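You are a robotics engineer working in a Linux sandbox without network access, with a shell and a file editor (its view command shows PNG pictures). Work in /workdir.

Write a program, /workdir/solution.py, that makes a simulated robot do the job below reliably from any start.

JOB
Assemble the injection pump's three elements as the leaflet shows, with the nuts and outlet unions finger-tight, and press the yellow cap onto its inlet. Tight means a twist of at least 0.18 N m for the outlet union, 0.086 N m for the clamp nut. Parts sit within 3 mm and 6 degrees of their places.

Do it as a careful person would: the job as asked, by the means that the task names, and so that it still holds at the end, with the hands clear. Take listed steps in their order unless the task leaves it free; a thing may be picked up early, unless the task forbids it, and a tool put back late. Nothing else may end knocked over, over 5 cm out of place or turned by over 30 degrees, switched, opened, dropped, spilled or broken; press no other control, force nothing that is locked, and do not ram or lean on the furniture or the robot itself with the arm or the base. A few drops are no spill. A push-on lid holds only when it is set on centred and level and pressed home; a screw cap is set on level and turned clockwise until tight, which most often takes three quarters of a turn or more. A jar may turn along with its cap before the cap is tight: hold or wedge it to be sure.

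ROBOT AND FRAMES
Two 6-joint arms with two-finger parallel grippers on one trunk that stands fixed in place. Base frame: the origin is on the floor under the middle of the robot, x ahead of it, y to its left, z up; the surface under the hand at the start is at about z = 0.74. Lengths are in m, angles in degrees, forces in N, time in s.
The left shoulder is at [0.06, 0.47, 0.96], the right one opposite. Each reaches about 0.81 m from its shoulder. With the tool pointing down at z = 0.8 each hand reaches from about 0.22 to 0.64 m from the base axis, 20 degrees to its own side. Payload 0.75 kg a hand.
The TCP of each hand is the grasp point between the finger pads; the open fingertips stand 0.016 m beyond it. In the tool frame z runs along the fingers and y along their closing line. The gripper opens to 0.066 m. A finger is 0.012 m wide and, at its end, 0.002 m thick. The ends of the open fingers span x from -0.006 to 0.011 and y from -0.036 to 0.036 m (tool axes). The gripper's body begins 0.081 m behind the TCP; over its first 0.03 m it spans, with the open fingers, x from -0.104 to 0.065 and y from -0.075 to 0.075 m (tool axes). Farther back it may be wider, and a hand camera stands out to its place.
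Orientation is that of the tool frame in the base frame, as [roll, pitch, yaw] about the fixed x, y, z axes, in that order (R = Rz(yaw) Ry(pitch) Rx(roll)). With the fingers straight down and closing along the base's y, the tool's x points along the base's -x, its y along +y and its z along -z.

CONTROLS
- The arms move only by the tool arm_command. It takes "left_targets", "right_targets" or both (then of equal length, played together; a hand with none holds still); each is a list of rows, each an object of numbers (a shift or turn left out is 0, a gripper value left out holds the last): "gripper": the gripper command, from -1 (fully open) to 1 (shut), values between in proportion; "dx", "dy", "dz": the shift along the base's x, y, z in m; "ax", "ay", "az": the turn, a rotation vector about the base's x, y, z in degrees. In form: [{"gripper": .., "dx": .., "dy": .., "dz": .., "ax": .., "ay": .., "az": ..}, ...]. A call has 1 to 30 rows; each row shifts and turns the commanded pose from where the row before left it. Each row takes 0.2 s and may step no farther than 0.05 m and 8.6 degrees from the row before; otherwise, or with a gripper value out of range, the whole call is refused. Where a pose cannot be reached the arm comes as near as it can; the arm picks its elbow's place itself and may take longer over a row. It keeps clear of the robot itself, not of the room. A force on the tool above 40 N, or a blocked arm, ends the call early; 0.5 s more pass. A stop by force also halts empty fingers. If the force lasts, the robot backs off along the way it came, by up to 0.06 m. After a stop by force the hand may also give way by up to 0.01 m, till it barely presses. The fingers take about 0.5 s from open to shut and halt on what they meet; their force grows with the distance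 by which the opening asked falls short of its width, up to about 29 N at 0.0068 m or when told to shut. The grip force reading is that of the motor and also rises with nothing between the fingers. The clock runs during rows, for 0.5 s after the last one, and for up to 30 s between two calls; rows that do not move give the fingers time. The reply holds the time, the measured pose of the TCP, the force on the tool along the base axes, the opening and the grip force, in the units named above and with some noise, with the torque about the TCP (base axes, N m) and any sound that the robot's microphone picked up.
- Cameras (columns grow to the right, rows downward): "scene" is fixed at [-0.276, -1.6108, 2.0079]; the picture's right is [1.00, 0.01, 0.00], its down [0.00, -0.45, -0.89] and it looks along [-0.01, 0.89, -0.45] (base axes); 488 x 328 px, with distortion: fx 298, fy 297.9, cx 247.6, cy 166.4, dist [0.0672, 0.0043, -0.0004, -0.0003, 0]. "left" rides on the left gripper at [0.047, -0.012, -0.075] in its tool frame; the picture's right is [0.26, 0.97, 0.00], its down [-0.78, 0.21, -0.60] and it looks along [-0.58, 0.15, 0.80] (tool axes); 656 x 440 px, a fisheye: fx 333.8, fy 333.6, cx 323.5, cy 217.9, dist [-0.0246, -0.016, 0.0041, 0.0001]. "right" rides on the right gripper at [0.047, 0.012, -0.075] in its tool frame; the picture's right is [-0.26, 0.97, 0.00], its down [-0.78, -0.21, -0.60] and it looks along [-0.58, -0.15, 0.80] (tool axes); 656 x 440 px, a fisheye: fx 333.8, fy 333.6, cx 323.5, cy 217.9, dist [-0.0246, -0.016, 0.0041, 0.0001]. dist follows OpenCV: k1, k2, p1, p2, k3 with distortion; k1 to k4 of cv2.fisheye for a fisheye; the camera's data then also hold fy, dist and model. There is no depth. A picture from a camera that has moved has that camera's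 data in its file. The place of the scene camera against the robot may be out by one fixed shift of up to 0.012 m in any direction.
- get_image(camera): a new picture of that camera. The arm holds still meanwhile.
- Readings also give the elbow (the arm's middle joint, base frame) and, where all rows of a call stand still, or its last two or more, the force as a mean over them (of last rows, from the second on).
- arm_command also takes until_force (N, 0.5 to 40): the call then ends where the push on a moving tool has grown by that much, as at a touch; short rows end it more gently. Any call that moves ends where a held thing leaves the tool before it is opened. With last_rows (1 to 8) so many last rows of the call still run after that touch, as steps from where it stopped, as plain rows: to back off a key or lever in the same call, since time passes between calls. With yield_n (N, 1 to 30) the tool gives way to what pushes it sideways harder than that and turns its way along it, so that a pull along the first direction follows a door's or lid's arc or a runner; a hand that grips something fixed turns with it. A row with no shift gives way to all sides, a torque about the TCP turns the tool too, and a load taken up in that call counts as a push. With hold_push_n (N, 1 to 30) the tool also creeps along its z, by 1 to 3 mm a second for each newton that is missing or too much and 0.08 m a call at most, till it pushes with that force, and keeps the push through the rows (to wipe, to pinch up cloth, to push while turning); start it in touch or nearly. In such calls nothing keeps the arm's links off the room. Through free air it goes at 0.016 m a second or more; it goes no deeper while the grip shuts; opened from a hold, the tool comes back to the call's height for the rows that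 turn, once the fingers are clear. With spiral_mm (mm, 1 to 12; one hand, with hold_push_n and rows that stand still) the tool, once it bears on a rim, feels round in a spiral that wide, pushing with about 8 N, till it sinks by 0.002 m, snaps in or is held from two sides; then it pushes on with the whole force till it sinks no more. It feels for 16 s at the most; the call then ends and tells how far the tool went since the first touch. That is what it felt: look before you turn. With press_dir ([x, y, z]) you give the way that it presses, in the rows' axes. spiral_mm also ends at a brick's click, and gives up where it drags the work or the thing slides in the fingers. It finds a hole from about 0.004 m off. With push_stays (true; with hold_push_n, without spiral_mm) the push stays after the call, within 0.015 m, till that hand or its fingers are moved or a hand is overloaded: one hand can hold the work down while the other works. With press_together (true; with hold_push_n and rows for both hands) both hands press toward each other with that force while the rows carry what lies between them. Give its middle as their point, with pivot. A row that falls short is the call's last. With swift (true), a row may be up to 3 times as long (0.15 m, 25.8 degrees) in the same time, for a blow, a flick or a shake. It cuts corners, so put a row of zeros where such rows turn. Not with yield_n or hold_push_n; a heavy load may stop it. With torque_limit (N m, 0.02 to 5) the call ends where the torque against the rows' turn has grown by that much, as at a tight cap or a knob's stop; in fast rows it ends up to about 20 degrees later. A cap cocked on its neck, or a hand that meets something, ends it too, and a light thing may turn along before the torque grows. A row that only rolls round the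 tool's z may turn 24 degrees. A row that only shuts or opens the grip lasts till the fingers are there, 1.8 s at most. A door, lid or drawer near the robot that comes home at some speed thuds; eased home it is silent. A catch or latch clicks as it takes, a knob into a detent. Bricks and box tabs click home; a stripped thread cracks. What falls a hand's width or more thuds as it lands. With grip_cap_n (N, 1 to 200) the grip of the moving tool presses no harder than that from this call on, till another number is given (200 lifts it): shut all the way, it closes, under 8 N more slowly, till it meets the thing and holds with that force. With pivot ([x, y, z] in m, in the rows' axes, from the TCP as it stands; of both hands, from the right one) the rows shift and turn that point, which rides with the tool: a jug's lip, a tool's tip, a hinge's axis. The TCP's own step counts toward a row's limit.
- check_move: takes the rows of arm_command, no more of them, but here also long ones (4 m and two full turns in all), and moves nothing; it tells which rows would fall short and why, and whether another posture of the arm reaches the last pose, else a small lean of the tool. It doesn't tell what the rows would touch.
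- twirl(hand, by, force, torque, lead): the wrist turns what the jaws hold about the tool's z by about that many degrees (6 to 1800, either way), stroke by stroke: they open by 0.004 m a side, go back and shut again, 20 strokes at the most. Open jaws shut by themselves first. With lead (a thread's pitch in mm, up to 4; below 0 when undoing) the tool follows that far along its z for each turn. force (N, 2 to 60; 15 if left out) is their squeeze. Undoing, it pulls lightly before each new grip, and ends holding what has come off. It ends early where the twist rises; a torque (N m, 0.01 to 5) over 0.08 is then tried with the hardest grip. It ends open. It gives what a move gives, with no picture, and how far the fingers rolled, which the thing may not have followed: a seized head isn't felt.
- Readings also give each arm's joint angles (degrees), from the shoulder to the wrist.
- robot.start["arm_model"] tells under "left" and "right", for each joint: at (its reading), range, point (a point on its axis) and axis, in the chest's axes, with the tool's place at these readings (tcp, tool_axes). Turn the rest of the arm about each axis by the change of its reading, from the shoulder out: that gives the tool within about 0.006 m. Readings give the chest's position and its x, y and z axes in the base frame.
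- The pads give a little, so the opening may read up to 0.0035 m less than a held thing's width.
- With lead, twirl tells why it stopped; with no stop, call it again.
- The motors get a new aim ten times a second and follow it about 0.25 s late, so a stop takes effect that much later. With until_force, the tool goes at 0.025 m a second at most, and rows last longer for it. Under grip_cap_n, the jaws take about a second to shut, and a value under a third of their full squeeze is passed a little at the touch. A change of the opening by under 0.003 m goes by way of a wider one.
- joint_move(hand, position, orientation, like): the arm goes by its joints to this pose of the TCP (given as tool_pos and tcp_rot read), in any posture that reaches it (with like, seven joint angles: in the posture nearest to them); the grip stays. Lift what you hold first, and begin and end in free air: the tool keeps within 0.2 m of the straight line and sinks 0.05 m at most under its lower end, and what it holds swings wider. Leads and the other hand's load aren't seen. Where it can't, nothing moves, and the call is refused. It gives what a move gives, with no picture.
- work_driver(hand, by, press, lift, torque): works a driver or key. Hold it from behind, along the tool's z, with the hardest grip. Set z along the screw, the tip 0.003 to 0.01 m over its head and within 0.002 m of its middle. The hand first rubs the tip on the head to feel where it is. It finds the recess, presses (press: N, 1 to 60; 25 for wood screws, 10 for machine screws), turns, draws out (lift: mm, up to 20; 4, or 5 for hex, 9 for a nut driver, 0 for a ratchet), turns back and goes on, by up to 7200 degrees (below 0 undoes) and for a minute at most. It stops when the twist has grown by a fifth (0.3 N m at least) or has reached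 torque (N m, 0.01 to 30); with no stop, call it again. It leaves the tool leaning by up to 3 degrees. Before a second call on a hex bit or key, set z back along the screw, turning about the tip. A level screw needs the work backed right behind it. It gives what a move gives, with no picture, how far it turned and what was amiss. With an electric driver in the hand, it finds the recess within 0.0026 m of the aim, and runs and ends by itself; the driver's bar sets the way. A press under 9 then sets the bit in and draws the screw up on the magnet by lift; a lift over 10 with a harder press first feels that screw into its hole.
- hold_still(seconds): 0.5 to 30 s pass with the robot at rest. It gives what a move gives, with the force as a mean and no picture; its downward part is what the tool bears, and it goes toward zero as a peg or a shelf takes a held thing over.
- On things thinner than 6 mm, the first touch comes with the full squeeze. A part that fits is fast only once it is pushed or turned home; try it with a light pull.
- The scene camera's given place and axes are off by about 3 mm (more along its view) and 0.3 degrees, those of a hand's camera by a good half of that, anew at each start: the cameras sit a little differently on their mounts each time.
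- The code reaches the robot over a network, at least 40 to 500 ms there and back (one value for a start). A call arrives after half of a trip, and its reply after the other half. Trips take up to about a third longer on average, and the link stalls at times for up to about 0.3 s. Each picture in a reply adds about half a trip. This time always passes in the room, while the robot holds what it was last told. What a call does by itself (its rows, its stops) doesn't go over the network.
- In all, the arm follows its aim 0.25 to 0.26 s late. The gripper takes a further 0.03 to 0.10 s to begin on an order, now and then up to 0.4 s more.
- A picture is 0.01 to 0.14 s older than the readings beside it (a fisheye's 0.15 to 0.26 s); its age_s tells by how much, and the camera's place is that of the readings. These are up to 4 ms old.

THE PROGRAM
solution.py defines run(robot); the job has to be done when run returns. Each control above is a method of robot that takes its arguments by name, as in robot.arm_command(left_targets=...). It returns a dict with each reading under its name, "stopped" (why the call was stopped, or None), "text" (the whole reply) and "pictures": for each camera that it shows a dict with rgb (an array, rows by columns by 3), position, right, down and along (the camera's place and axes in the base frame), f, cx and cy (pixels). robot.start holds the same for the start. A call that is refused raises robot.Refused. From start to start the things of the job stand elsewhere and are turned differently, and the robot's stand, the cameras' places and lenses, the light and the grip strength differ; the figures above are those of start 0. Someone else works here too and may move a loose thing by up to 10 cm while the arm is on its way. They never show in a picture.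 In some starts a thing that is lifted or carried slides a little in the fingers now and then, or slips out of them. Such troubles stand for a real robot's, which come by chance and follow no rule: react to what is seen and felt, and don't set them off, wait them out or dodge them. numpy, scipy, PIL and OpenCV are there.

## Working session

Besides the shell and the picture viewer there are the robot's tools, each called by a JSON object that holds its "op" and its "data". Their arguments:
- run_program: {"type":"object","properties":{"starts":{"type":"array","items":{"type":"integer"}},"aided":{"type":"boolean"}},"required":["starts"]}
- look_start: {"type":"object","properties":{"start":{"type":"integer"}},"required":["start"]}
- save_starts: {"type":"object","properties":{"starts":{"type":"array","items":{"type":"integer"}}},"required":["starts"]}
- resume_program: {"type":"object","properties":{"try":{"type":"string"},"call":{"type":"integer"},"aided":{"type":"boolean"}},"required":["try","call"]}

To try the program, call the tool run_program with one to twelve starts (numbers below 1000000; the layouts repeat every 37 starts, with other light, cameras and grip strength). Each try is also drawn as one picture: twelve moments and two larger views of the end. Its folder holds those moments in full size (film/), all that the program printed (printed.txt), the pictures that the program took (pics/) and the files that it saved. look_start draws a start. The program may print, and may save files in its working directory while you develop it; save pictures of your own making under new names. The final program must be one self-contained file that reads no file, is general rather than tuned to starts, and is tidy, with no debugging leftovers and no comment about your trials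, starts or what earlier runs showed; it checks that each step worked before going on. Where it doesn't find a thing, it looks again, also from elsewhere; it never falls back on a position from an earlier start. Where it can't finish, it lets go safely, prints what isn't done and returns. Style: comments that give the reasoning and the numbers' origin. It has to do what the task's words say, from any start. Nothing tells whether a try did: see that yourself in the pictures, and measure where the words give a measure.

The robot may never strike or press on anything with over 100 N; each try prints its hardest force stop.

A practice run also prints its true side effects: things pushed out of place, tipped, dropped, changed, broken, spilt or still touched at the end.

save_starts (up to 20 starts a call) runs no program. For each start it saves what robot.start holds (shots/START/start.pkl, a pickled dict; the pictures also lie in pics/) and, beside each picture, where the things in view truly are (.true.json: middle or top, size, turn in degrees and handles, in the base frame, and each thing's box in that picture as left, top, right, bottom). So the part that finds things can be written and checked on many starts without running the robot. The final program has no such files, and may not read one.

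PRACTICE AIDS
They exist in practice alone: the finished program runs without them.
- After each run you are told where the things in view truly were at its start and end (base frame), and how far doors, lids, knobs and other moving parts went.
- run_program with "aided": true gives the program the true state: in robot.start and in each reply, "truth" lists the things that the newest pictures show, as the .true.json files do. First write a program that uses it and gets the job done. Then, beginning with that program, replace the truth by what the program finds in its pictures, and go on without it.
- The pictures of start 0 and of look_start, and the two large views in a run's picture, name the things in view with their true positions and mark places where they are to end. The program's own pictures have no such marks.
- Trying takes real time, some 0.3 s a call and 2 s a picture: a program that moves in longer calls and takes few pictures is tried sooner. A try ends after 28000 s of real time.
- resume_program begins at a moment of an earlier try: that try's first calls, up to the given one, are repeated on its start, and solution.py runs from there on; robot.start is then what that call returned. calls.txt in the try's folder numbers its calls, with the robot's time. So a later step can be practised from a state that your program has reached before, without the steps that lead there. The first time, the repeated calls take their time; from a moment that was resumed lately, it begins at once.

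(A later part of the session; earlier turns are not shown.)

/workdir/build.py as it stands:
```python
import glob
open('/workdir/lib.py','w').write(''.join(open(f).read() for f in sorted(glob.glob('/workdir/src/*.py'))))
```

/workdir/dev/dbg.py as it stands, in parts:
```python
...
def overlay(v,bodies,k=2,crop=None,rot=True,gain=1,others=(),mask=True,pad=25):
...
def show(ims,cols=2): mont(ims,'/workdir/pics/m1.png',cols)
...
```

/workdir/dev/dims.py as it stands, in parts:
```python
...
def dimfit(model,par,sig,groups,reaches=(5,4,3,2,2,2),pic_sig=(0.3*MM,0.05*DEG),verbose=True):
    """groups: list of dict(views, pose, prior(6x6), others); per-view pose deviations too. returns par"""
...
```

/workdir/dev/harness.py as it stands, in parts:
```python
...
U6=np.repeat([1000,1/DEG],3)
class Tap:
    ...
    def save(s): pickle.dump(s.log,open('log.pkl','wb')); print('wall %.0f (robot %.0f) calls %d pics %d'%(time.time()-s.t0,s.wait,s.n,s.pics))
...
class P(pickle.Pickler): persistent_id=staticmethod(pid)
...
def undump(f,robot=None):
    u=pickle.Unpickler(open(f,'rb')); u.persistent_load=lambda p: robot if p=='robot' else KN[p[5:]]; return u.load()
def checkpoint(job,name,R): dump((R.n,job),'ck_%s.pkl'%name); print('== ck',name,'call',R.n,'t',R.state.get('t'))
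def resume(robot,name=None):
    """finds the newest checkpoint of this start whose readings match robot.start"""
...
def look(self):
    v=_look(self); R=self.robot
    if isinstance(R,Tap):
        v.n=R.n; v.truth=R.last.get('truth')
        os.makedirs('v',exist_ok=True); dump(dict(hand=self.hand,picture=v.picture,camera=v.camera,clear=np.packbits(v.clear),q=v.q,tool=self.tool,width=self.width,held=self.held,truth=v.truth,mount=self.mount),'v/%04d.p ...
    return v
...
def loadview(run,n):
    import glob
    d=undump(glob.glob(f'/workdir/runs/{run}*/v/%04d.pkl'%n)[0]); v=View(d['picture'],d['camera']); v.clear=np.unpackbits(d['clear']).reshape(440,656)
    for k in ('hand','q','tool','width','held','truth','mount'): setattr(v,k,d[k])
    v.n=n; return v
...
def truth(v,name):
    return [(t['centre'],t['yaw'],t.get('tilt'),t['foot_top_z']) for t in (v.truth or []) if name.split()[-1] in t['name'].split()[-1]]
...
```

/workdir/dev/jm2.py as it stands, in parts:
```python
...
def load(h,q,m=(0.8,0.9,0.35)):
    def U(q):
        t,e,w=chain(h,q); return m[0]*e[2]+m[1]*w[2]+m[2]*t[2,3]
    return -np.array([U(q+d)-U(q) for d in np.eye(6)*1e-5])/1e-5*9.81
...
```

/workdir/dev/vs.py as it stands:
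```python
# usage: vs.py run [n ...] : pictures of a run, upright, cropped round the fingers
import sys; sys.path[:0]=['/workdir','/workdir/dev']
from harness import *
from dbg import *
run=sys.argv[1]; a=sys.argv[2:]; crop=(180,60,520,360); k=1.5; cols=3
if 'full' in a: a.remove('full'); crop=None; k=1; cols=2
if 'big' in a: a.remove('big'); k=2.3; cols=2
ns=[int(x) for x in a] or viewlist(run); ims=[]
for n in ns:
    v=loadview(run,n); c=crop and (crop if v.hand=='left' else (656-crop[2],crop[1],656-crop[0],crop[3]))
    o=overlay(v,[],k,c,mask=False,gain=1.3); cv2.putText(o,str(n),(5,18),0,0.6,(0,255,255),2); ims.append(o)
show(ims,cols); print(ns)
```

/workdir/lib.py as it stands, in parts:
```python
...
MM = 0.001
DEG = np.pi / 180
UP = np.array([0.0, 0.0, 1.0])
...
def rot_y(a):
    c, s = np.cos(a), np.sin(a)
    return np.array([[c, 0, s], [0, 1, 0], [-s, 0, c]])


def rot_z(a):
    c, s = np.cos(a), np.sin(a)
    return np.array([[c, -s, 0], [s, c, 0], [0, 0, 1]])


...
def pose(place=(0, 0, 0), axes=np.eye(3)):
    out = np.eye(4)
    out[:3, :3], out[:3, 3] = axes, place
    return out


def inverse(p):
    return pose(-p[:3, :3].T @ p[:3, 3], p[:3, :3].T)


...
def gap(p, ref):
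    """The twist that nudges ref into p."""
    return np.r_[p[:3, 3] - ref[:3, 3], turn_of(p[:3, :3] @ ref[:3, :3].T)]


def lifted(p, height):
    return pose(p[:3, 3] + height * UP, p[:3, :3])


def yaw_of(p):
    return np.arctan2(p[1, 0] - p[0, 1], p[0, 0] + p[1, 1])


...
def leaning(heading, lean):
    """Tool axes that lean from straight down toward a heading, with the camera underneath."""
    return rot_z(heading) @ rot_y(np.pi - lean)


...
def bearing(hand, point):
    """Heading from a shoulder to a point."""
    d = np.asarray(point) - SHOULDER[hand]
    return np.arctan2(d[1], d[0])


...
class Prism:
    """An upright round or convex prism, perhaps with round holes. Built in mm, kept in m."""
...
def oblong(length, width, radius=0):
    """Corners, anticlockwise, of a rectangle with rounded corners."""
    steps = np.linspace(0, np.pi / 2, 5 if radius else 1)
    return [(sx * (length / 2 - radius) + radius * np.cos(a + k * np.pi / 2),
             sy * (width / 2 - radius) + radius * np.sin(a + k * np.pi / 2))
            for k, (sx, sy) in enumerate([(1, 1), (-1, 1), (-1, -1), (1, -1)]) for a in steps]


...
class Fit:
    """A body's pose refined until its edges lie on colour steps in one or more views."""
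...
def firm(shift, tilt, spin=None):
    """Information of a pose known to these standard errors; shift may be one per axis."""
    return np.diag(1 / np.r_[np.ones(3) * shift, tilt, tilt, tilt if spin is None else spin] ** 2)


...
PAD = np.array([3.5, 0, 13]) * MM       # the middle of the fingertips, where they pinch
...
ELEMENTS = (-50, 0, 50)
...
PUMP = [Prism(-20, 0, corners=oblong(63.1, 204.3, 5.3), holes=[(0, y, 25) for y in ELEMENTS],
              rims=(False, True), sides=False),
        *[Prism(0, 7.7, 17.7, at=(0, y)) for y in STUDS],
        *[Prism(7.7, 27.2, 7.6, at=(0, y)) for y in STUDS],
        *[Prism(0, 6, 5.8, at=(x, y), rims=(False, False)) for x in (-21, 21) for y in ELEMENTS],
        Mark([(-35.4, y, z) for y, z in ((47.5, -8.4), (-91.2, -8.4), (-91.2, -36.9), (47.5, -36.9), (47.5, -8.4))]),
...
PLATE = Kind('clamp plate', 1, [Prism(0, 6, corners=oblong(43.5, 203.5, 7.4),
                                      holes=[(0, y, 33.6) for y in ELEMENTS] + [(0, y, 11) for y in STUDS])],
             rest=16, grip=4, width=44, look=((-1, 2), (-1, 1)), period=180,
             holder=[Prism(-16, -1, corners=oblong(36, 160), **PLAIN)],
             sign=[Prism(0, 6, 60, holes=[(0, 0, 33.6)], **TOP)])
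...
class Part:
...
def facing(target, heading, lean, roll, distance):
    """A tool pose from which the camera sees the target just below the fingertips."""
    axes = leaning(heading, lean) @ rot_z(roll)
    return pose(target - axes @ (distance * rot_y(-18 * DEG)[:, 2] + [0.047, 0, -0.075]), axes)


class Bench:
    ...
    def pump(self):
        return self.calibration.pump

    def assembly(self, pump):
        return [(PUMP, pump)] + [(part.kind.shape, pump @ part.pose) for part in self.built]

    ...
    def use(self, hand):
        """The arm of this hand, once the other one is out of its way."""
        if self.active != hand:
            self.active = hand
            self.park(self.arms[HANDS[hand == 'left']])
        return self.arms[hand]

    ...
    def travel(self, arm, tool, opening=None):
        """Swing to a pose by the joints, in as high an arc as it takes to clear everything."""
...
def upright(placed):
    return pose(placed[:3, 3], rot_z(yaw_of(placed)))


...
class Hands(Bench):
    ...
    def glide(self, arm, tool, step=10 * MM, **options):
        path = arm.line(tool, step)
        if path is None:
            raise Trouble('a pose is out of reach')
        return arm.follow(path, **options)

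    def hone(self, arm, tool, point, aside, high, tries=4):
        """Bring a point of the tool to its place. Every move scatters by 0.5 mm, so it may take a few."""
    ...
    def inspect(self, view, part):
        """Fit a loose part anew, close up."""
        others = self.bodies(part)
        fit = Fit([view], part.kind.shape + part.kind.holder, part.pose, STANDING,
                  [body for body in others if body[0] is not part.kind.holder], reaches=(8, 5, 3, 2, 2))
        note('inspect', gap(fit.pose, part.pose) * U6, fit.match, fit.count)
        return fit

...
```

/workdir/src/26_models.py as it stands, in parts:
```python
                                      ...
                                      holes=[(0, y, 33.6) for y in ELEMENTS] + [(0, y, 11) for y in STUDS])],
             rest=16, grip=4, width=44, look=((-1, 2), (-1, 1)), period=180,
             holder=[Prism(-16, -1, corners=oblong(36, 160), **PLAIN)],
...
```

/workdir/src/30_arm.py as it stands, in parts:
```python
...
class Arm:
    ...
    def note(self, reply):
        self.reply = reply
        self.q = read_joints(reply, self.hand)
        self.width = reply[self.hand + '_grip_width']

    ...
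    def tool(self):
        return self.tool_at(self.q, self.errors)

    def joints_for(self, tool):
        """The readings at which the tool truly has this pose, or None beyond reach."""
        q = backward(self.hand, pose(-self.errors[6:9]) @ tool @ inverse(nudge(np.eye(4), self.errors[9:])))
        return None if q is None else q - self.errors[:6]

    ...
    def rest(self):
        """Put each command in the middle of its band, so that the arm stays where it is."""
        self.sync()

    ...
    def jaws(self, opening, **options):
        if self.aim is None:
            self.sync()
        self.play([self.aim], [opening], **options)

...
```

```bash
cd /workdir
cat > solution.py <<'E'
import sys; sys.path[:0]=['/workdir','/workdir/dev']
from harness import *
def run(robot):
    R,B,name=resume(robot); B.__class__=Hands
    PLATE.mass=0.15
    try:
      for a in B.arms.values(): a.aim=None
      left=B.arms['left']; v=left.look(); note('barrels',truth(v,'barrel'))
      arm=B.use('right'); K=PLATE
      part=[p for p in B.loose if p.kind is PLATE][0]
      home=pose((0,0,0.008))
      part.pose=part.pose@pose(axes=rot_z(np.pi*round((yaw_of(B.pump)-yaw_of(part.pose))/np.pi)))
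      g=pose((0,-22*MM,3*MM),rot_y(-6*DEG)@leaning(90*DEG,52*DEG))@pose(-PAD)
      B.travel(arm,lifted(part.pose@g,0.06),0.060)
      part.pose=upright(B.inspect(arm.look(),part).pose); tool=part.pose@g
      B.glide(arm,lifted(tool,1*MM),7*MM); B.hone(arm,tool,PAD,1.2*MM,1.2*MM); arm.rest(); arm.jaws(0)
      note('closed',arm.width,gap(arm.tool,tool)*U6)
      held=inverse(arm.tool)@part.pose; B.loose.remove(part); arm.held=Part(K,held)
      v=arm.look(); note(truth(v,'plate'))
      up=lifted(arm.tool,40*MM); ok=B.glide(arm,up,4*MM); note('lifted',ok,arm.width,gap(arm.tool,up)*U6)
      v=arm.look(); note(truth(v,'plate'))
      f=Fit([v],K.shape,arm.tool@held,firm(2*MM,4*DEG),reaches=(20,14,8,5,3,2,2)); note('in hand',gap(f.pose,arm.tool@held)*U6,f.match,f.count)
      B.travel(arm,lifted(B.pump@home@g,0.04))
      v=arm.look(); note(truth(v,'plate'))
      mid=B.pump[:3,3]+0.03*UP
      B.travel(left,facing(mid,bearing('left',mid)+15*DEG,35*DEG,0,0.24)); v=left.look(); note(truth(v,'plate'))
      checkpoint(B,'platehover',R)
    finally: R.save()
E
```

```text
(no output)
```

{"op": "resume_program", "data": {"try": "022_start0", "call": 148, "aided": true}}

```text
start 0: the program ran to its end; ended at 344 s after 29 calls; force stops 0; side effects: none; picture: runs/023_start0/film.png
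truly, at the start (base frame, m): flanged barrel middle [0.65, 0.363, 0.776], turned -90.0 degrees; valve seat middle [0.453, 0.29, 0.751], turned -72.0 degrees; delivery valve middle [0.495, 0.353, 0.759], turned -90.0 degrees; delivery spring middle [0.498, -0.182, 0.755], turned -103.0 degrees; flanged barrel middle [0.65, 0.305, 0.776], turned -90.0 degrees; valve seat middle [0.529, 0.255, 0.751], turned -97.0 degrees; delivery valve middle [0.495, 0.295, 0.759], turned -90.0 degrees; delivery spring middle [0.495, -0.239, 0.755], turned -89.0 degrees; flanged barrel middle [0.65, 0.247, 0.776], turned -90.0 degrees; valve seat middle [0.443, 0.117, 0.751], turned -79.0 degrees; delivery valve middle [0.495, 0.237, 0.759], turned -90.0 degrees; delivery spring middle [0.503, -0.289, 0.755], turned -84.0 degrees; clamp plate middle [0.65, -0.28, 0.759], turned -90.0 degrees; outlet union middle [0.676, -0.125, 0.769], turned -80.0 degrees; outlet union middle [0.575, -0.222, 0.769], turned -90.0 degrees; outlet union middle [0.578, -0.331, 0.769], turned -101.0 degrees
truly, at the end (base frame, m): flanged barrel middle [0.565, 0.08, 0.858], turned -90.0 degrees; valve seat middle [0.453, 0.29, 0.751], turned -72.0 degrees; delivery valve middle [0.495, 0.353, 0.759], turned -90.0 degrees; delivery spring middle [0.498, -0.182, 0.755], turned -103.0 degrees; flanged barrel middle [0.565, 0.03, 0.858], turned -90.0 degrees; valve seat middle [0.529, 0.255, 0.751], turned -97.0 degrees; delivery valve middle [0.495, 0.295, 0.759], turned -90.0 degrees; delivery spring middle [0.495, -0.239, 0.755], turned -89.0 degrees; flanged barrel middle [0.565, -0.02, 0.858], turned -90.0 degrees; valve seat middle [0.443, 0.117, 0.751], turned -79.0 degrees; delivery valve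 middle [0.495, 0.237, 0.759], turned -90.0 degrees; delivery spring middle [0.503, -0.289, 0.755], turned -84.0 degrees; clamp plate middle [0.662, -0.278, 0.759], turned -85.0 degrees; outlet union middle [0.676, -0.125, 0.769], turned -80.0 degrees; outlet union middle [0.575, -0.222, 0.769], turned -90.0 degrees; outlet union middle [0.578, -0.331, 0.769], turned -101.0 degrees
resumed from 022_start0/ck_barrels.pkl 0.7
barrels [([0.565, 0.08, 0.858], -90.0, 0, [0.828, 0.888]), ([0.565, 0.03, 0.858], -90.0, 0, [0.828, 0.888]), ([0.565, -0.02, 0.858], -90.0, 0, [0.828, 0.888])]
inspect [-0.7 0.  1.5 -0.1 -0.1 0. ] 0.63 520
  STOP None ['right hand out of reach, approached as far as the arm can']
hone [ 1.3  1.5 -17.2]
  STOP None ['right hand out of reach, approached as far as the arm can']
hone [ 0.4  1.8 -16.7]
  STOP None ['right hand out of reach, approached as far as the arm can']
hone [ 0.5  2.1 -16.3]
  STOP None ['right hand out of reach, approached as far as the arm can']
hone [ 1.1  2.4 -15.2]
  STOP None ['right hand out of reach, approached as far as the arm can']
hone [ 1.4  2.5 -12.5]
closed 0.0002 [-2.3 -2.8 11.9 -1.4 -1.1 0.3]
[([0.662, -0.278, 0.759], -85.0, 0, [0.756, 0.762])]
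lifted True 0.0002 [ 0.  0.8 0.2 -0.1 -0.3 0.4]
[([0.662, -0.278, 0.759], -85.0, 0, [0.756, 0.762])]
in hand [-2.1 3.8 1.6 3.5 -8.9 5.3] 0.17 544
[([0.662, -0.278, 0.759], -85.0, 0, [0.756, 0.762])]
[([0.662, -0.278, 0.759], -85.0, 0, [0.756, 0.762])]
== ck platehover call 177 t 343.1
wall 66 (robot 64) calls 177 pics 6
```

```bash
cd /workdir; python3 dev/vs.py 023 full; python3 - <<'E'
import pickle,numpy as np
np.set_printoptions(precision=2,suppress=True,linewidth=170)
L=pickle.load(open('runs/023_start0/log.pkl','rb'))
for n,name,k,r,t in L[:26]:
    if name=='play': print('   aim',np.degrees(k['aims'][-1]),'q',np.degrees(k['q']))
    elif name!='get_image': print(n,name,r['right_tool_pos'],r['right_tcp_rot'],r['right_wrist_force'],[(a,b) for a,b in r.items() if 'reach' in a or 'sound' in a])
E
```

```text
[150, 155, 168, 171, 174, 177]
149 joint_move [0.2661, -0.4388, 1.0327] [-176.1, -1.7, 179.4] [0.2, -0.2, -0.1] []
151 arm_command [0.2661, -0.4388, 1.0327] [-176.1, -1.7, 179.4] [0.6, 0.6, -0.6] []
   aim [ 11.61 -25.77 120.53   3.65  85.06  12.85] q [ 11.9  -25.   120.26   3.71  85.27  12.81]
152 joint_move [0.2661, -0.4388, 1.0327] [-176.1, -1.7, 179.4] [-0.1, 0.6, -0.2] []
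153 arm_command [0.6461, -0.3033, 0.8192] [-175.3, 49.0, -82.4] [-18.7, 0.1, 2.2] []
   aim [   1.38   66.42   36.49   50.51   80.65 -104.94] q [   1.53   66.65   37.63   50.03   80.59 -104.88]
154 joint_move [0.6453, -0.3037, 0.8186] [-175.7, 48.7, -82.7] [-0.5, -0.5, -0.5] []
156 arm_command [0.644, -0.3033, 0.7787] [-174.4, 48.9, -81.8] [8.7, -0.8, 0.4] [('right hand out of reach, approached as far as the arm can', 'row 10 (row 10: joint 2 at its end (1 is at the shoulder); short by 0.006 m and 0.0 degrees)')]
   aim [   1.65   73.22   33.95   51.32   78.15 -108.46] q [   1.54   70.14   38.54   50.76   77.44 -108.77]
157 joint_move [0.6438, -0.3039, 0.778] [-174.7, 48.7, -81.9] [8.1, 0.7, -2.0] []
158 arm_command [0.6448, -0.3036, 0.7782] [-173.6, 48.7, -81.0] [3.1, 0.2, 1.6] [('right hand out of reach, approached as far as the arm can', 'row 1 (row 1: joint 2 at its end (1 is at the shoulder); short by 0.016 m and 1.0 degrees)')]
   aim [   1.54   73.37   33.85   51.35   78.34 -108.2 ] q [   1.53   70.16   38.56   50.73   77.17 -109.36]
159 joint_move [0.6447, -0.304, 0.7773] [-173.9, 48.5, -81.2] [-3.8, 0.0, -0.6] []
160 arm_command [0.6447, -0.3039, 0.7778] [-173.6, 48.6, -80.9] [-0.9, -0.8, 4.1] [('right hand out of reach, approached as far as the arm can', 'row 1 (row 1: joint 2 at its end (1 is at the shoulder); short by 0.013 m and 1.0 degrees)')]
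   aim [   1.53   73.37   33.85   51.35   78.34 -108.2 ] q [   1.53   70.16   38.55   50.57   77.17 -109.37]
161 joint_move [0.6443, -0.3042, 0.7768] [-173.8, 48.4, -81.0] [-1.1, 0.7, -2.8] []
162 arm_command [0.6441, -0.3042, 0.7768] [-173.5, 48.4, -80.6] [-0.8, -1.0, 3.5] [('right hand out of reach, approached as far as the arm can', 'row 1 (row 1: joint 2 at its end (1 is at the shoulder); short by 0.014 m and 1.0 degrees)')]
   aim [   1.53   73.37   33.85   51.35   78.34 -108.2 ] q [   1.53   70.19   38.64   50.43   77.19 -109.66]
163 joint_move [0.6428, -0.3046, 0.7745] [-174.0, 48.4, -80.8] [-6.9, 0.7, 0.5] []
164 arm_command [0.6437, -0.3042, 0.7742] [-173.5, 48.4, -80.8] [-5.7, -0.6, 2.3] [('right hand out of reach, approached as far as the arm can', 'row 1 (row 1: joint 2 at its end (1 is at the shoulder); short by 0.011 m and 1.0 degrees)')]
   aim [   1.53   73.37   33.85   51.35   78.34 -108.2 ] q [   1.54   70.18   39.15   50.54   76.73 -109.95]
165 joint_move [0.6434, -0.3046, 0.7737] [-173.8, 48.2, -81.0] [-1.4, 0.8, -1.1] []
166 arm_command [0.643, -0.3048, 0.7735] [-173.7, 48.1, -80.8] [4.4, 0.2, -2.4] []
   aim [   1.54   68.69   38.79   50.54   76.8  -109.95] q [   1.55   70.18   39.16   50.21   76.84 -109.87]
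```

View /workdir/pics/m1.png

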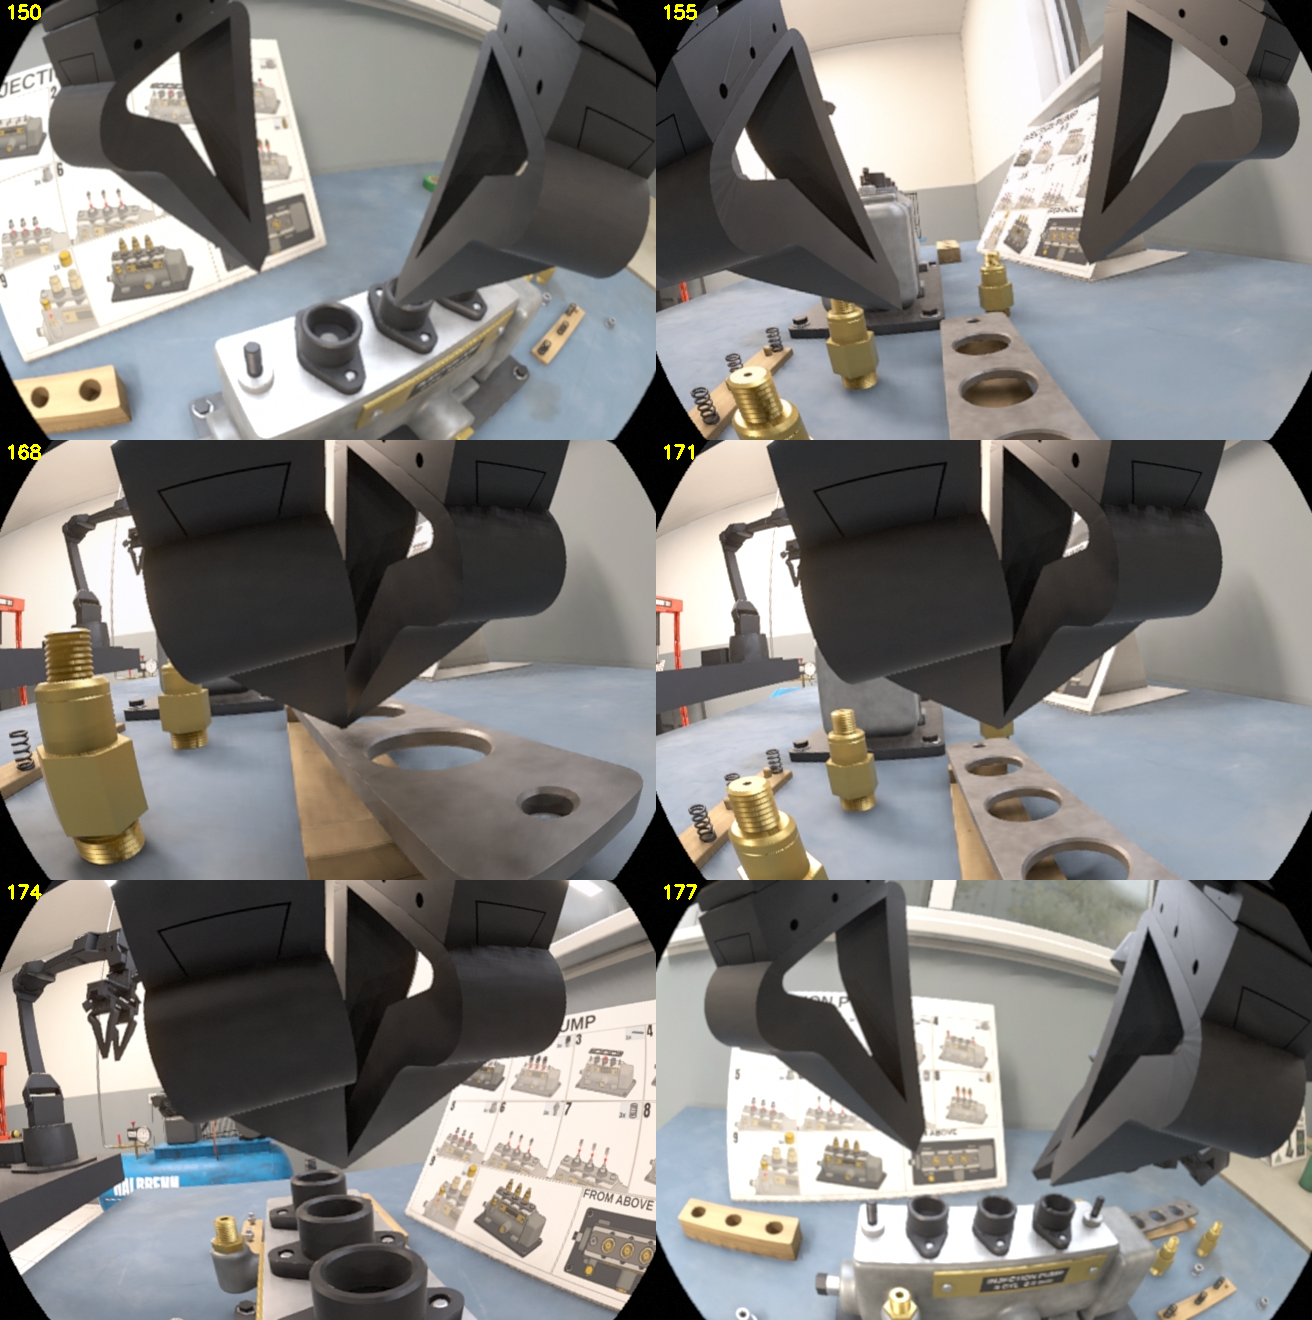

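```bash
cd /workdir; python3 - <<'E'
import pickle
s=pickle.load(open('shots/0/start.pkl','rb'))
for j in s['arm_model']['right']['joints'] if 'joints' in s['arm_model']['right'] else [s['arm_model']['right']]: print(j)
E
cat > dev/t21.py <<'E'
import sys; sys.path[:0]=['/workdir','/workdir/dev']
from harness import *
n,B=undump('runs/022_start0/ck_barrels.pkl'); arm=B.arms['right']
part=[p for p in B.loose if p.kind is PLATE][0]
home=B.pump@pose((0,0,0.008))
src=part.pose@pose(axes=rot_z(np.pi*round((yaw_of(home)-yaw_of(part.pose))/np.pi)))
print(arm.errors[:6]/DEG)
for off in (-25,):
  for L in (20,30,35,40,45,50,55,60):
    row=''
    for c in (4,8,12,16,20,25):
        g=pose((0,off*MM,4*MM),rot_y(-c*DEG)@leaning(90*DEG,L*DEG))@pose(-PAD)
        q=arm.joints_for(src@g); p=arm.joints_for(lifted(home@g,0.03))
        row+=' | c%d %s %s'%(c,'-- --' if q is None else '%2.0f %2.0f'%(q[1]/DEG,q[2]/DEG),'--' if p is None else '%2.0f'%(p[2]/DEG))
    print(off,L,row)
import glob
for f in sorted(glob.glob('runs/010_*/ck_survey.pkl')):
    n,B=undump(f); print(f,B.pump[:3,3]*1000,[a.errors[:6]/DEG for a in B.arms.values()])
E
python3 dev/t21.py; for s in 0 1 2 3 4 5 6 7 8 9 10 11 12 13 14 15 16 17 18 19; do python3 -c "
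import pickle;s=pickle.load(open('shots/$s/start.pkl','rb'));print($s,s['chest position'],s['chest axes'][0],end=' | ')"; done
```

```text
{'at': [61.25, 21.4, 0.0, 58.17, 0.0, 101.34, 60.91], 'range': [[-175.0, 175.0], [-104.0, 70.0], [0.0, 0.0], [2.0, 178.0], [-175.0, 175.0], [-105.0, 126.0], [-175.0, 175.0]], 'point': [[0.06, -0.47, -0.0481], [0.06, -0.47, 0.0], [0.06, -0.47, 0.0], [0.1393, -0.3254, 0.2576], [0.2339, -0.153, 0.2938], [0.2812, -0.0667, 0.3119], [0.2804, -0.0682, 0.2071]], 'axis': [[0.0, 0.0, 1.0], [-0.8767, 0.481, 0.0], [0.0, 0.0, 0.0], [-0.8767, 0.481, 0.0], [0.473, 0.8622, 0.181], [-0.8767, 0.481, -0.0001], [-0.0076, -0.014, -0.9999]], 'slides': [False, False, False, False, False, False, False], 'tcp': [0.2798, -0.0695, 0.1122], 'tool_axes': [[-1.0, -0.0051, 0.0069], [-0.0052, 0.9999, -0.014], [-0.0068, -0.014, -0.9999]]}
[-0.28 -0.14 -0.21  3.32 -3.32 -0.7 ]
-25 20  | c4 70 29 -- | c8 64 42 -- | c12 60 50 -- | c16 57 57 -- | c20 54 63 -- | c25 52 70 --
-25 30  | c4 70 33 -- | c8 65 43 -- | c12 61 51 -- | c16 58 58 -- | c20 56 63 26 | c25 54 69 39
-25 35  | c4 70 33 -- | c8 66 43 -- | c12 62 51 -- | c16 60 57 25 | c20 57 62 36 | c25 55 68 45
-25 40  | c4 72 33 -- | c8 67 42 -- | c12 64 50 23 | c16 61 55 35 | c20 59 61 42 | c25 57 66 49
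-25 45  | c4 73 32 -- | c8 69 41 20 | c12 66 48 33 | c16 63 54 41 | c20 62 58 47 | c25 60 64 53
-25 50  | c4 76 30 18 | c8 71 39 31 | c12 68 46 39 | c16 66 51 45 | c20 64 56 50 | c25 62 61 55
-25 55  | c4 79 26 30 | c8 74 36 37 | c12 71 42 43 | c16 69 48 48 | c20 67 52 52 | c25 65 57 56
-25 60  | c4 83 20 36 | c8 78 31 41 | c12 75 38 46 | c16 73 43 50 | c20 71 48 53 | c25 69 52 57
runs/010_start0/ck_survey.pkl [572.43  39.82 863.1 ] [array([ 0.48, -0.02, -0.36, -3.7 ,  0.02, -0.48]), array([-0.28, -0.14, -0.21,  3.32, -3.32, -0.7 ])]
runs/010_start3/ck_survey.pkl [560.22  30.07 863.18] [array([ 0.21, -0.1 , -0.  , -0.92,  1.98, -0.85]), array([ 1.38,  0.38, -0.35, -4.6 ,  1.74, -2.69])]
runs/010_start8/ck_survey.pkl [564.54  27.91 863.59] [array([-0.36, -0.48,  0.3 ,  1.55, -0.7 , -2.6 ]), array([-0.2 , -0.23, -0.3 ,  0.06,  1.06, -1.17])]
0 [0.0, -0.0001, 0.9598] [1.0, 0.0, 0.0] | 1 [-0.0001, 0.0002, 0.9599] [1.0, 0.0, 0.0] | 2 [-0.0, -0.0, 0.9602] [1.0, 0.0, 0.0] | 3 [-0.0, -0.0, 0.9601] [1.0, 0.0, 0.0] | 4 [0.0001, 0.0001, 0.9599] [1.0, 0.0, 0.0] | 5 [0.0001, -0.0001, 0.9601] [1.0, 0.0, 0.0] | 6 [-0.0003, -0.0001, 0.96] [1.0, 0.0, 0.0] | 7 [-0.0, 0.0, 0.96] [1.0, 0.0, 0.0] | 8 [-0.0001, 0.0, 0.96] [1.0, 0.0, 0.0] | 9 [-0.0001, -0.0002, 0.9599] [1.0, 0.0, 0.0] | 10 [0.0001, 0.0001, 0.9599] [1.0, 0.0, 0.0] | 11 [0.0, 0.0002, 0.9601] [1.0, 0.0, 0.0] | 12 [-0.0002, 0.0, 0.9599] [1.0, 0.0, 0.0] | 13 [0.0, 0.0001, 0.9599] [1.0, 0.0, 0.0] | 14 [0.0, -0.0001, 0.96] [1.0, 0.0, 0.0] | 15 [-0.0, 0.0002, 0.96] [1.0, 0.0, 0.0] | 16 [-0.0, -0.0, 0.96] [1.0, 0.0, 0.0] | 17 [-0.0001, -0.0, 0.9599] [1.0, 0.0, 0.0] | 18 [-0.0, -0.0002, 0.9599] [1.0, 0.0, 0.0] | 19 [-0.0002, -0.0001, 0.96] [1.0, 0.0, 0.0] | 
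```

```bash
cd /workdir; sed -i 's/g=pose((0,-22\*MM,3\*MM),rot_y(-6\*DEG)@leaning(90\*DEG,52\*DEG))/g=pose((0,-22*MM,-1*MM),rot_y(-12*DEG)@leaning(90*DEG,46*DEG))/; s/left=B.arms\[.left.\]; v=left.look(); note(.barrels.,truth(v,.barrel.))/left=B.arms["left"]/' solution.py; sed -i 's/lifted(B.pump@home@g,0.04)/lifted(B.pump@home@g,0.035)/' solution.py; grep -n "g=pose\|left=" solution.py
```

```text
8:      left=B.arms["left"]
13:      g=pose((0,-22*MM,-1*MM),rot_y(-12*DEG)@leaning(90*DEG,46*DEG))@pose(-PAD)
```

{"op": "resume_program", "data": {"try": "022_start0", "call": 148, "aided": true}}

```text
start 0: the program ran to its end; ended at 336 s after 20 calls; force stops 0; side effects: inject clamp is still touched; picture: runs/024_start0/film.png
truly, at the start (base frame, m): flanged barrel middle [0.65, 0.363, 0.776], turned -90.0 degrees; valve seat middle [0.453, 0.29, 0.751], turned -72.0 degrees; delivery valve middle [0.495, 0.353, 0.759], turned -90.0 degrees; delivery spring middle [0.498, -0.182, 0.755], turned -103.0 degrees; flanged barrel middle [0.65, 0.305, 0.776], turned -90.0 degrees; valve seat middle [0.529, 0.255, 0.751], turned -97.0 degrees; delivery valve middle [0.495, 0.295, 0.759], turned -90.0 degrees; delivery spring middle [0.495, -0.239, 0.755], turned -89.0 degrees; flanged barrel middle [0.65, 0.247, 0.776], turned -90.0 degrees; valve seat middle [0.443, 0.117, 0.751], turned -79.0 degrees; delivery valve middle [0.495, 0.237, 0.759], turned -90.0 degrees; delivery spring middle [0.503, -0.289, 0.755], turned -84.0 degrees; clamp plate middle [0.65, -0.28, 0.759], turned -90.0 degrees; outlet union middle [0.676, -0.125, 0.769], turned -80.0 degrees; outlet union middle [0.575, -0.222, 0.769], turned -90.0 degrees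; outlet union middle [0.578, -0.331, 0.769], turned -101.0 degrees
truly, at the end (base frame, m): flanged barrel middle [0.565, 0.08, 0.858], turned -90.0 degrees; valve seat middle [0.453, 0.29, 0.751], turned -72.0 degrees; delivery spring middle [0.498, -0.182, 0.755], turned -103.0 degrees; flanged barrel middle [0.565, 0.03, 0.858], turned -90.0 degrees; valve seat middle [0.529, 0.255, 0.751], turned -97.0 degrees; delivery valve middle [0.495, 0.295, 0.759], turned -90.0 degrees; delivery spring middle [0.495, -0.239, 0.755], turned -89.0 degrees; flanged barrel middle [0.565, -0.02, 0.858], turned -90.0 degrees; valve seat middle [0.443, 0.117, 0.751], turned -79.0 degrees; delivery valve middle [0.495, 0.237, 0.759], turned -90.0 degrees; delivery spring middle [0.503, -0.289, 0.755], turned -84.0 degrees; clamp plate middle [0.565, 0.026, 0.905], turned -90.0 degrees; outlet union middle [0.676, -0.125, 0.769], turned -80.0 degrees; outlet union middle [0.575, -0.222, 0.769], turned -90.0 degrees; outlet union middle [0.578, -0.331, 0.769], turned -101.0 degrees; clamp nut middle [0.546, -0.285, 0.746], turned -73.0 degrees
resumed from 022_start0/ck_barrels.pkl 0.6
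inspect [-1.1 -0.3 1.2 -0.1 0. -0.2] 0.68 638
hone [ 0.3 0. -0.4]
closed 0.0438 [-0.2 -0.4 0.1 -0.5 0.2 0.2]
[([0.649, -0.28, 0.759], -90.0, 0, [0.756, 0.762])]
lifted True 0.0436 [-2.4 0.3 -6.3 -0.4 0.4 0.4]
[([0.646, -0.282, 0.791], -89.0, 1, [0.786, 0.796])]
in hand [-1.5 0.5 1.4 0.3 0.  0. ] 0.67 780
[([0.565, 0.026, 0.906], -90.0, 1, [0.902, 0.91])]
[([0.565, 0.026, 0.905], -90.0, 1, [0.901, 0.909])]
== ck platehover call 168 t 335.8
wall 77 (robot 76) calls 168 pics 5
```

```bash
cd /workdir; python3 dev/vs.py 024 full
```

```text
[154, 159, 162, 165, 168]
```

View /workdir/pics/m1.png

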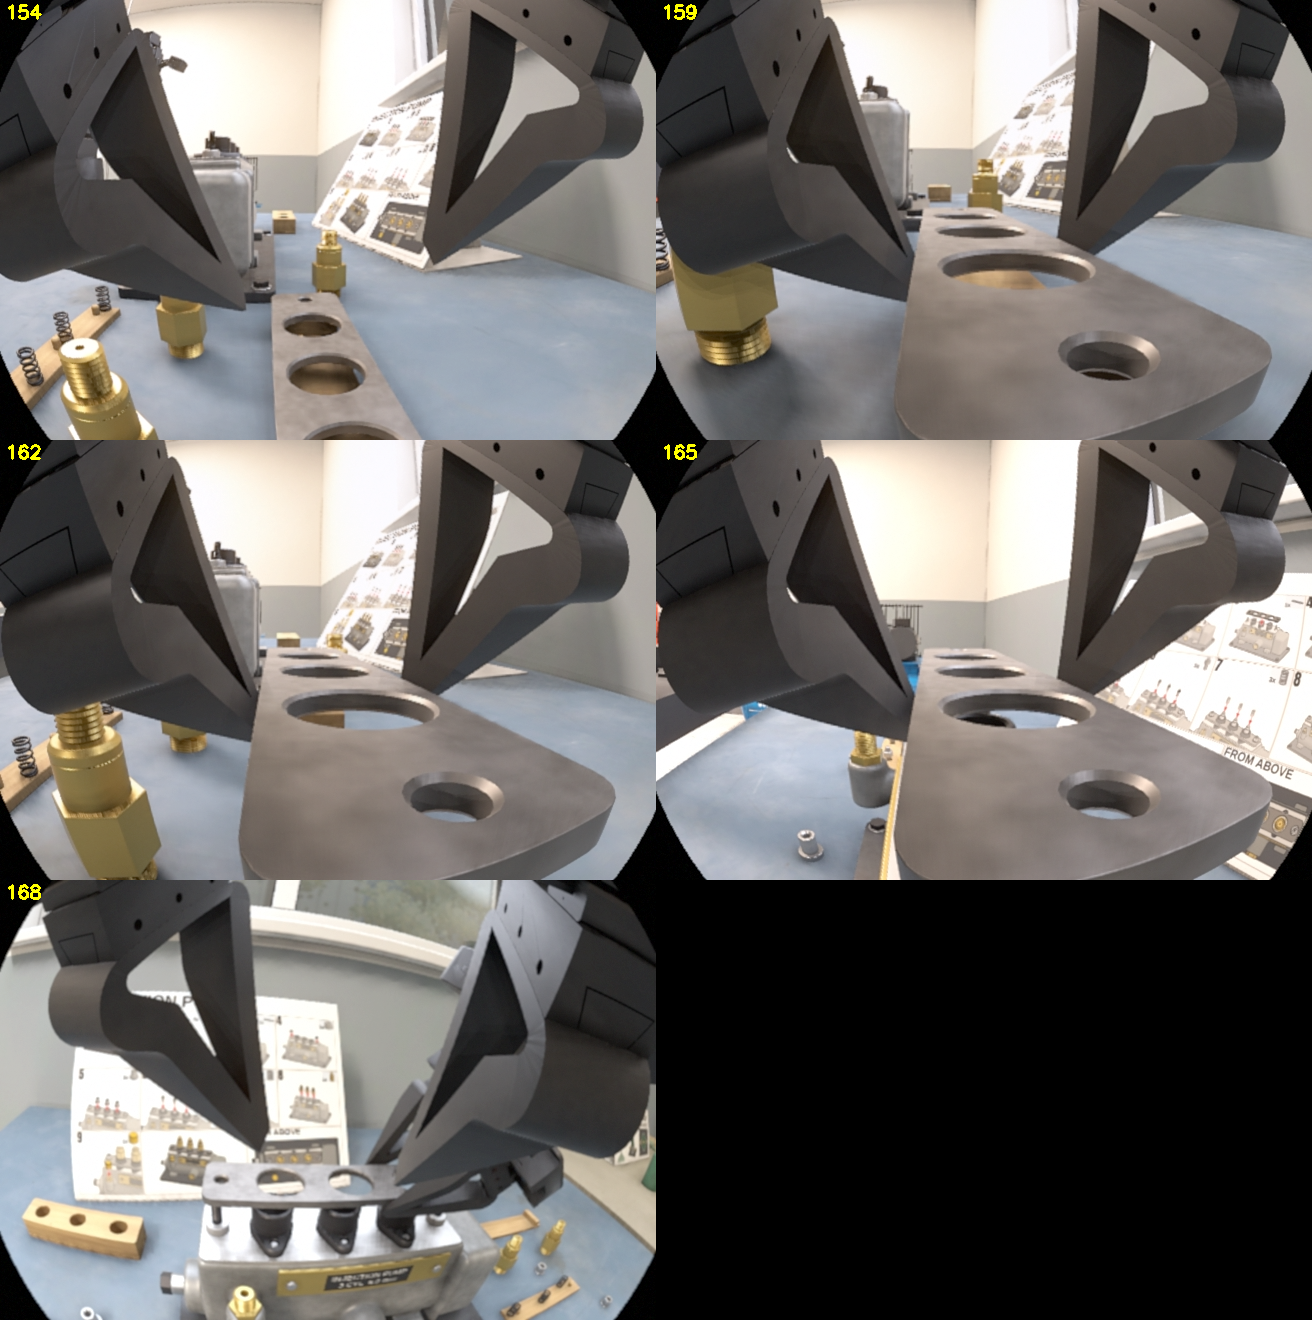

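```bash
cd /workdir; cat > dev/t22.py <<'E'
import sys; sys.path[:0]=['/workdir','/workdir/dev']
from harness import *
from dims import *
n,B=undump('runs/024_start0/ck_platehover.pkl'); arm=B.arms['right']
vs=[loadview('024',n) for n in (154,159,162,165,168)]
v=vs[3]; home=B.pump@pose((0,0,0.008))
f=Fit([v],PLATE.shape,v.tool@arm.held.pose,firm(2*MM,3*DEG),reaches=(20,14,8,5,3,2,2)); print(gap(f.pose,home)*U6,f.match)
w=vs[4]; P=Fit([w],PUMP,B.pump,firm(1.5*MM,0.15*DEG),B.assembly(B.pump)[1:]+[(PLATE.shape,f.pose)],reaches=(6,4,3,2)); print(gap(P.pose,B.pump)*U6,P.match)
g=Fit([w],PLATE.shape,f.pose,firm(2*MM,1*DEG)); print(gap(g.pose,home)*U6,g.match)
def model(W,L,r,hd,sd,sy,T,ch):
    return [Prism(0,T,corners=oblong(W,L,r),holes=[(0,y,hd) for y in ELEMENTS]+[(0,y,sd) for y in (-sy,sy)])]
G=[dict(views=[v,w],pose=f.pose,prior=firm(2*MM,3*DEG))]
par=dimfit(model,dict(W=43.5,L=203.5,r=7.4,hd=33.6,sd=11,sy=90,T=6,ch=0),{'*':1.},G,pic_sig=(0.4*MM,0.1*DEG))
show([overlay(v,[(PLATE.shape,f.pose)],2,(30,0,450,260)),overlay(w,[(PLATE.shape,g.pose),(PUMP,P.pose)],2.5,(170,0,490,200))],2)
E
python3 dev/t22.py
```

```text
[ 0.46 -2.8  33.64 -0.29 -0.35  0.1 ] 0.6820417617300254
[-0.2   0.15  0.09 -0.02  0.03  0.  ] 0.6844665818518643
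[ 0.17 -4.06 31.97 -0.4  -0.64 -0.2 ] 0.5970428798812061
W=43.42(0.17) L=203.06(0.33) r=7.88(0.15) hd=33.52(0.14) sd=11.30(0.10) sy=89.63(0.15) T=5.85(0.06) ch=0.00(1.00) | match 0.649 bleed 0.29 views 2
```

View /workdir/pics/m1.png

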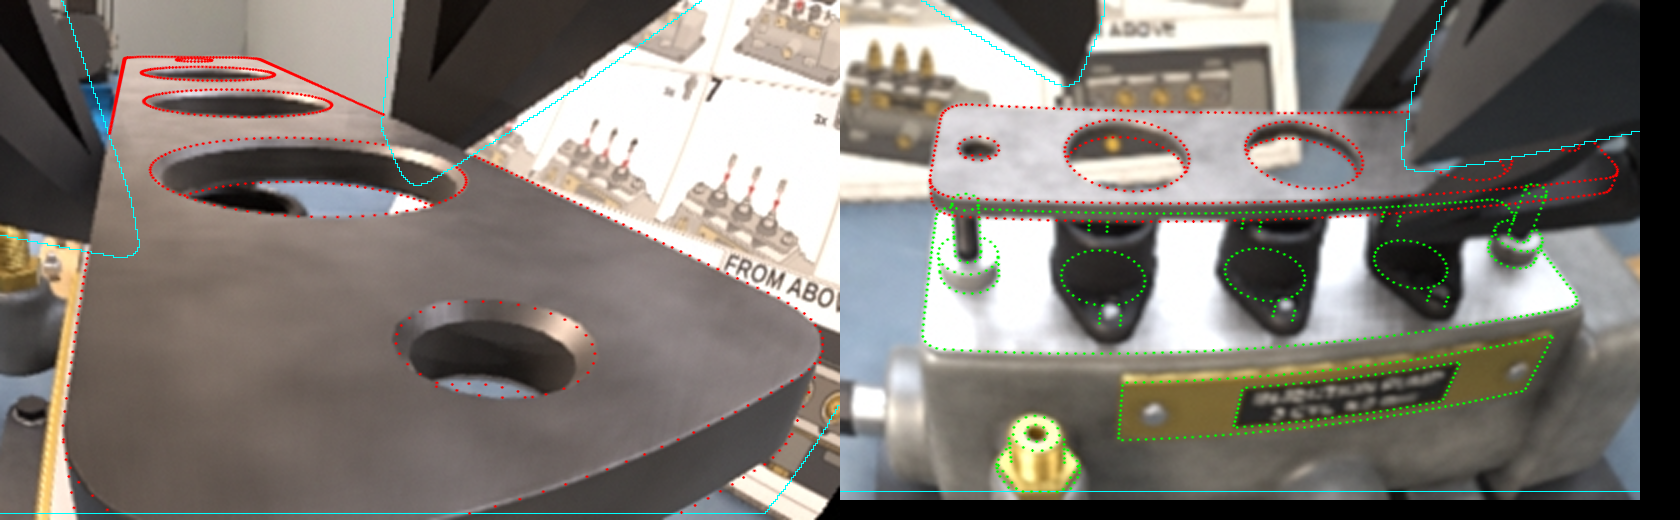

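```bash
cd /workdir; sed -i "s/rest=16, grip=4, width=44, look=((-1, 2), (-1, 1)), period=180,/rest=16, grip=4, width=44, look=((-1, 2), (-1, 1)), mass=0.3, period=180,/" src/26_models.py; python3 build.py
cat > solution.py <<'E'
import sys; sys.path[:0]=['/workdir','/workdir/dev']
from harness import *
def run(robot):
    R,B,name=resume(robot); B.__class__=Hands
    try:
      for a in B.arms.values(): a.aim=None
      left=B.arms["left"]; arm=B.arms['right']; K=PLATE; home=pose((0,0,0.008))
      def watch():
        w=left.look(); e=arm.tool@arm.held.pose
        P=Fit([w],PUMP,B.pump,firm(1.5*MM,0.15*DEG),B.assembly(B.pump)[1:]+[(PLATE.shape,e)],reaches=(6,4,3,2))
        g=Fit([w],PLATE.shape,e,firm(2*MM,1*DEG),B.assembly(P.pose)); rel=inverse(P.pose)@g.pose
        note('seen',gap(rel,home)*U6,g.match,'thought',gap(inverse(B.pump)@e,home)*U6,truth(w,'plate')); return rel
      arm.held.pose=inverse(arm.tool)@B.pump@watch()
      at=lambda h: lifted(B.pump@home,h)@inverse(arm.held.pose)
      where=lambda: gap(inverse(B.pump)@arm.tool@arm.held.pose,home)*U6
      B.glide(arm,at(0.028),3*MM); B.hone(arm,at(0.028),arm.held.pose[:3,3],0.7*MM,2*MM); watch()
      for h in (20,12,6):
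        ok=B.glide(arm,at(h*MM),2*MM); note('down',h,ok,where())
      watch()
      arm.jaws(0.058); arm.held=None; B.built.append(Part(K,home))
      B.glide(arm,lifted(arm.tool,0.035)); v=left.look(); note(truth(v,'plate'))
      B.active=None; B.use('left'); B.use('right')
      checkpoint(B,'plate',R)
    finally: R.save()
E
```

```text
(no output)
```

{"op": "resume_program", "data": {"try": "024_start0", "call": 168, "aided": true}}

```text
start 0: the program ran to its end; ended at 371 s after 21 calls; force stops 0; side effects: none; picture: runs/025_start0/film.png
truly, at the start (base frame, m): flanged barrel middle [0.65, 0.363, 0.776], turned -90.0 degrees; valve seat middle [0.453, 0.29, 0.751], turned -72.0 degrees; delivery valve middle [0.495, 0.353, 0.759], turned -90.0 degrees; delivery spring middle [0.498, -0.182, 0.755], turned -103.0 degrees; flanged barrel middle [0.65, 0.305, 0.776], turned -90.0 degrees; valve seat middle [0.529, 0.255, 0.751], turned -97.0 degrees; delivery valve middle [0.495, 0.295, 0.759], turned -90.0 degrees; delivery spring middle [0.495, -0.239, 0.755], turned -89.0 degrees; flanged barrel middle [0.65, 0.247, 0.776], turned -90.0 degrees; valve seat middle [0.443, 0.117, 0.751], turned -79.0 degrees; delivery valve middle [0.495, 0.237, 0.759], turned -90.0 degrees; delivery spring middle [0.503, -0.289, 0.755], turned -84.0 degrees; clamp plate middle [0.65, -0.28, 0.759], turned -90.0 degrees; outlet union middle [0.676, -0.125, 0.769], turned -80.0 degrees; outlet union middle [0.575, -0.222, 0.769], turned -90.0 degrees; outlet union middle [0.578, -0.331, 0.769], turned -101.0 degrees
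truly, at the end (base frame, m): flanged barrel middle [0.565, 0.08, 0.858], turned -90.0 degrees; valve seat middle [0.453, 0.29, 0.751], turned -72.0 degrees; delivery spring middle [0.498, -0.182, 0.755], turned -103.0 degrees; flanged barrel middle [0.565, 0.03, 0.858], turned -90.0 degrees; valve seat middle [0.529, 0.255, 0.751], turned -97.0 degrees; delivery valve middle [0.495, 0.295, 0.759], turned -90.0 degrees; delivery spring middle [0.495, -0.239, 0.755], turned -89.0 degrees; flanged barrel middle [0.565, -0.02, 0.858], turned -90.0 degrees; valve seat middle [0.443, 0.117, 0.751], turned -79.0 degrees; delivery valve middle [0.495, 0.237, 0.759], turned -90.0 degrees; delivery spring middle [0.503, -0.289, 0.755], turned -84.0 degrees; clamp plate middle [0.565, 0.03, 0.873], turned -90.0 degrees; outlet union middle [0.676, -0.125, 0.769], turned -80.0 degrees; outlet union middle [0.575, -0.222, 0.769], turned -90.0 degrees; outlet union middle [0.578, -0.331, 0.769], turned -101.0 degrees; clamp nut middle [0.546, -0.285, 0.746], turned -73.0 degrees
resumed from 024_start0/ck_platehover.pkl 1.9
seen [ 1.9 -5.3 33.1 -0.2 -0.9 -0.1] 0.60 thought [ 2.9 -3.5 34.3 -0.4 -0.8 0. ] [([0.566, 0.025, 0.907], -90.0, 1, [0.903, 0.911])]
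hone [0.2 1.4 3.7]
hone [0.6 1.9 2.9]
hone [-1.  2.3 3.9]
hone [-0.6 1.9 3. ]
hone [-1.  1.7 2.6]
seen [ 0.8 -1.8 26.8 -0.3 -0.7 -0.4] 0.57 thought [ 1. -1.7 25.4 -0.1 -0.5 -0.2] [([0.566, 0.028, 0.9], -91.0, 1, [0.896, 0.904])]
down 20 True [ 0. -0.2 17.4 -0.3 -0.1 0.1]
down 12 True [ 0.7 -0.1 17. -0.1 -0.9 0.2]
down 6 True [ 0.5 -0.5 4.9 -0.5 -0.5 0.2]
seen [-0.1 -0.4 5.6 -0.3 -0.5 0.2] 0.57 thought [ 0.5 -0.5 4.9 -0.5 -0.5 0.2] [([0.565, 0.03, 0.878], -90.0, 1, [0.874, 0.883])]
[([0.565, 0.03, 0.873], -90.0, 0, [0.87, 0.876])]
== ck plate call 189 t 370.9
wall 62 (robot 60) calls 189 pics 4
```

```bash
cd /workdir; python3 dev/vs.py 025 
```

```text
[170, 178, 183, 187]
```

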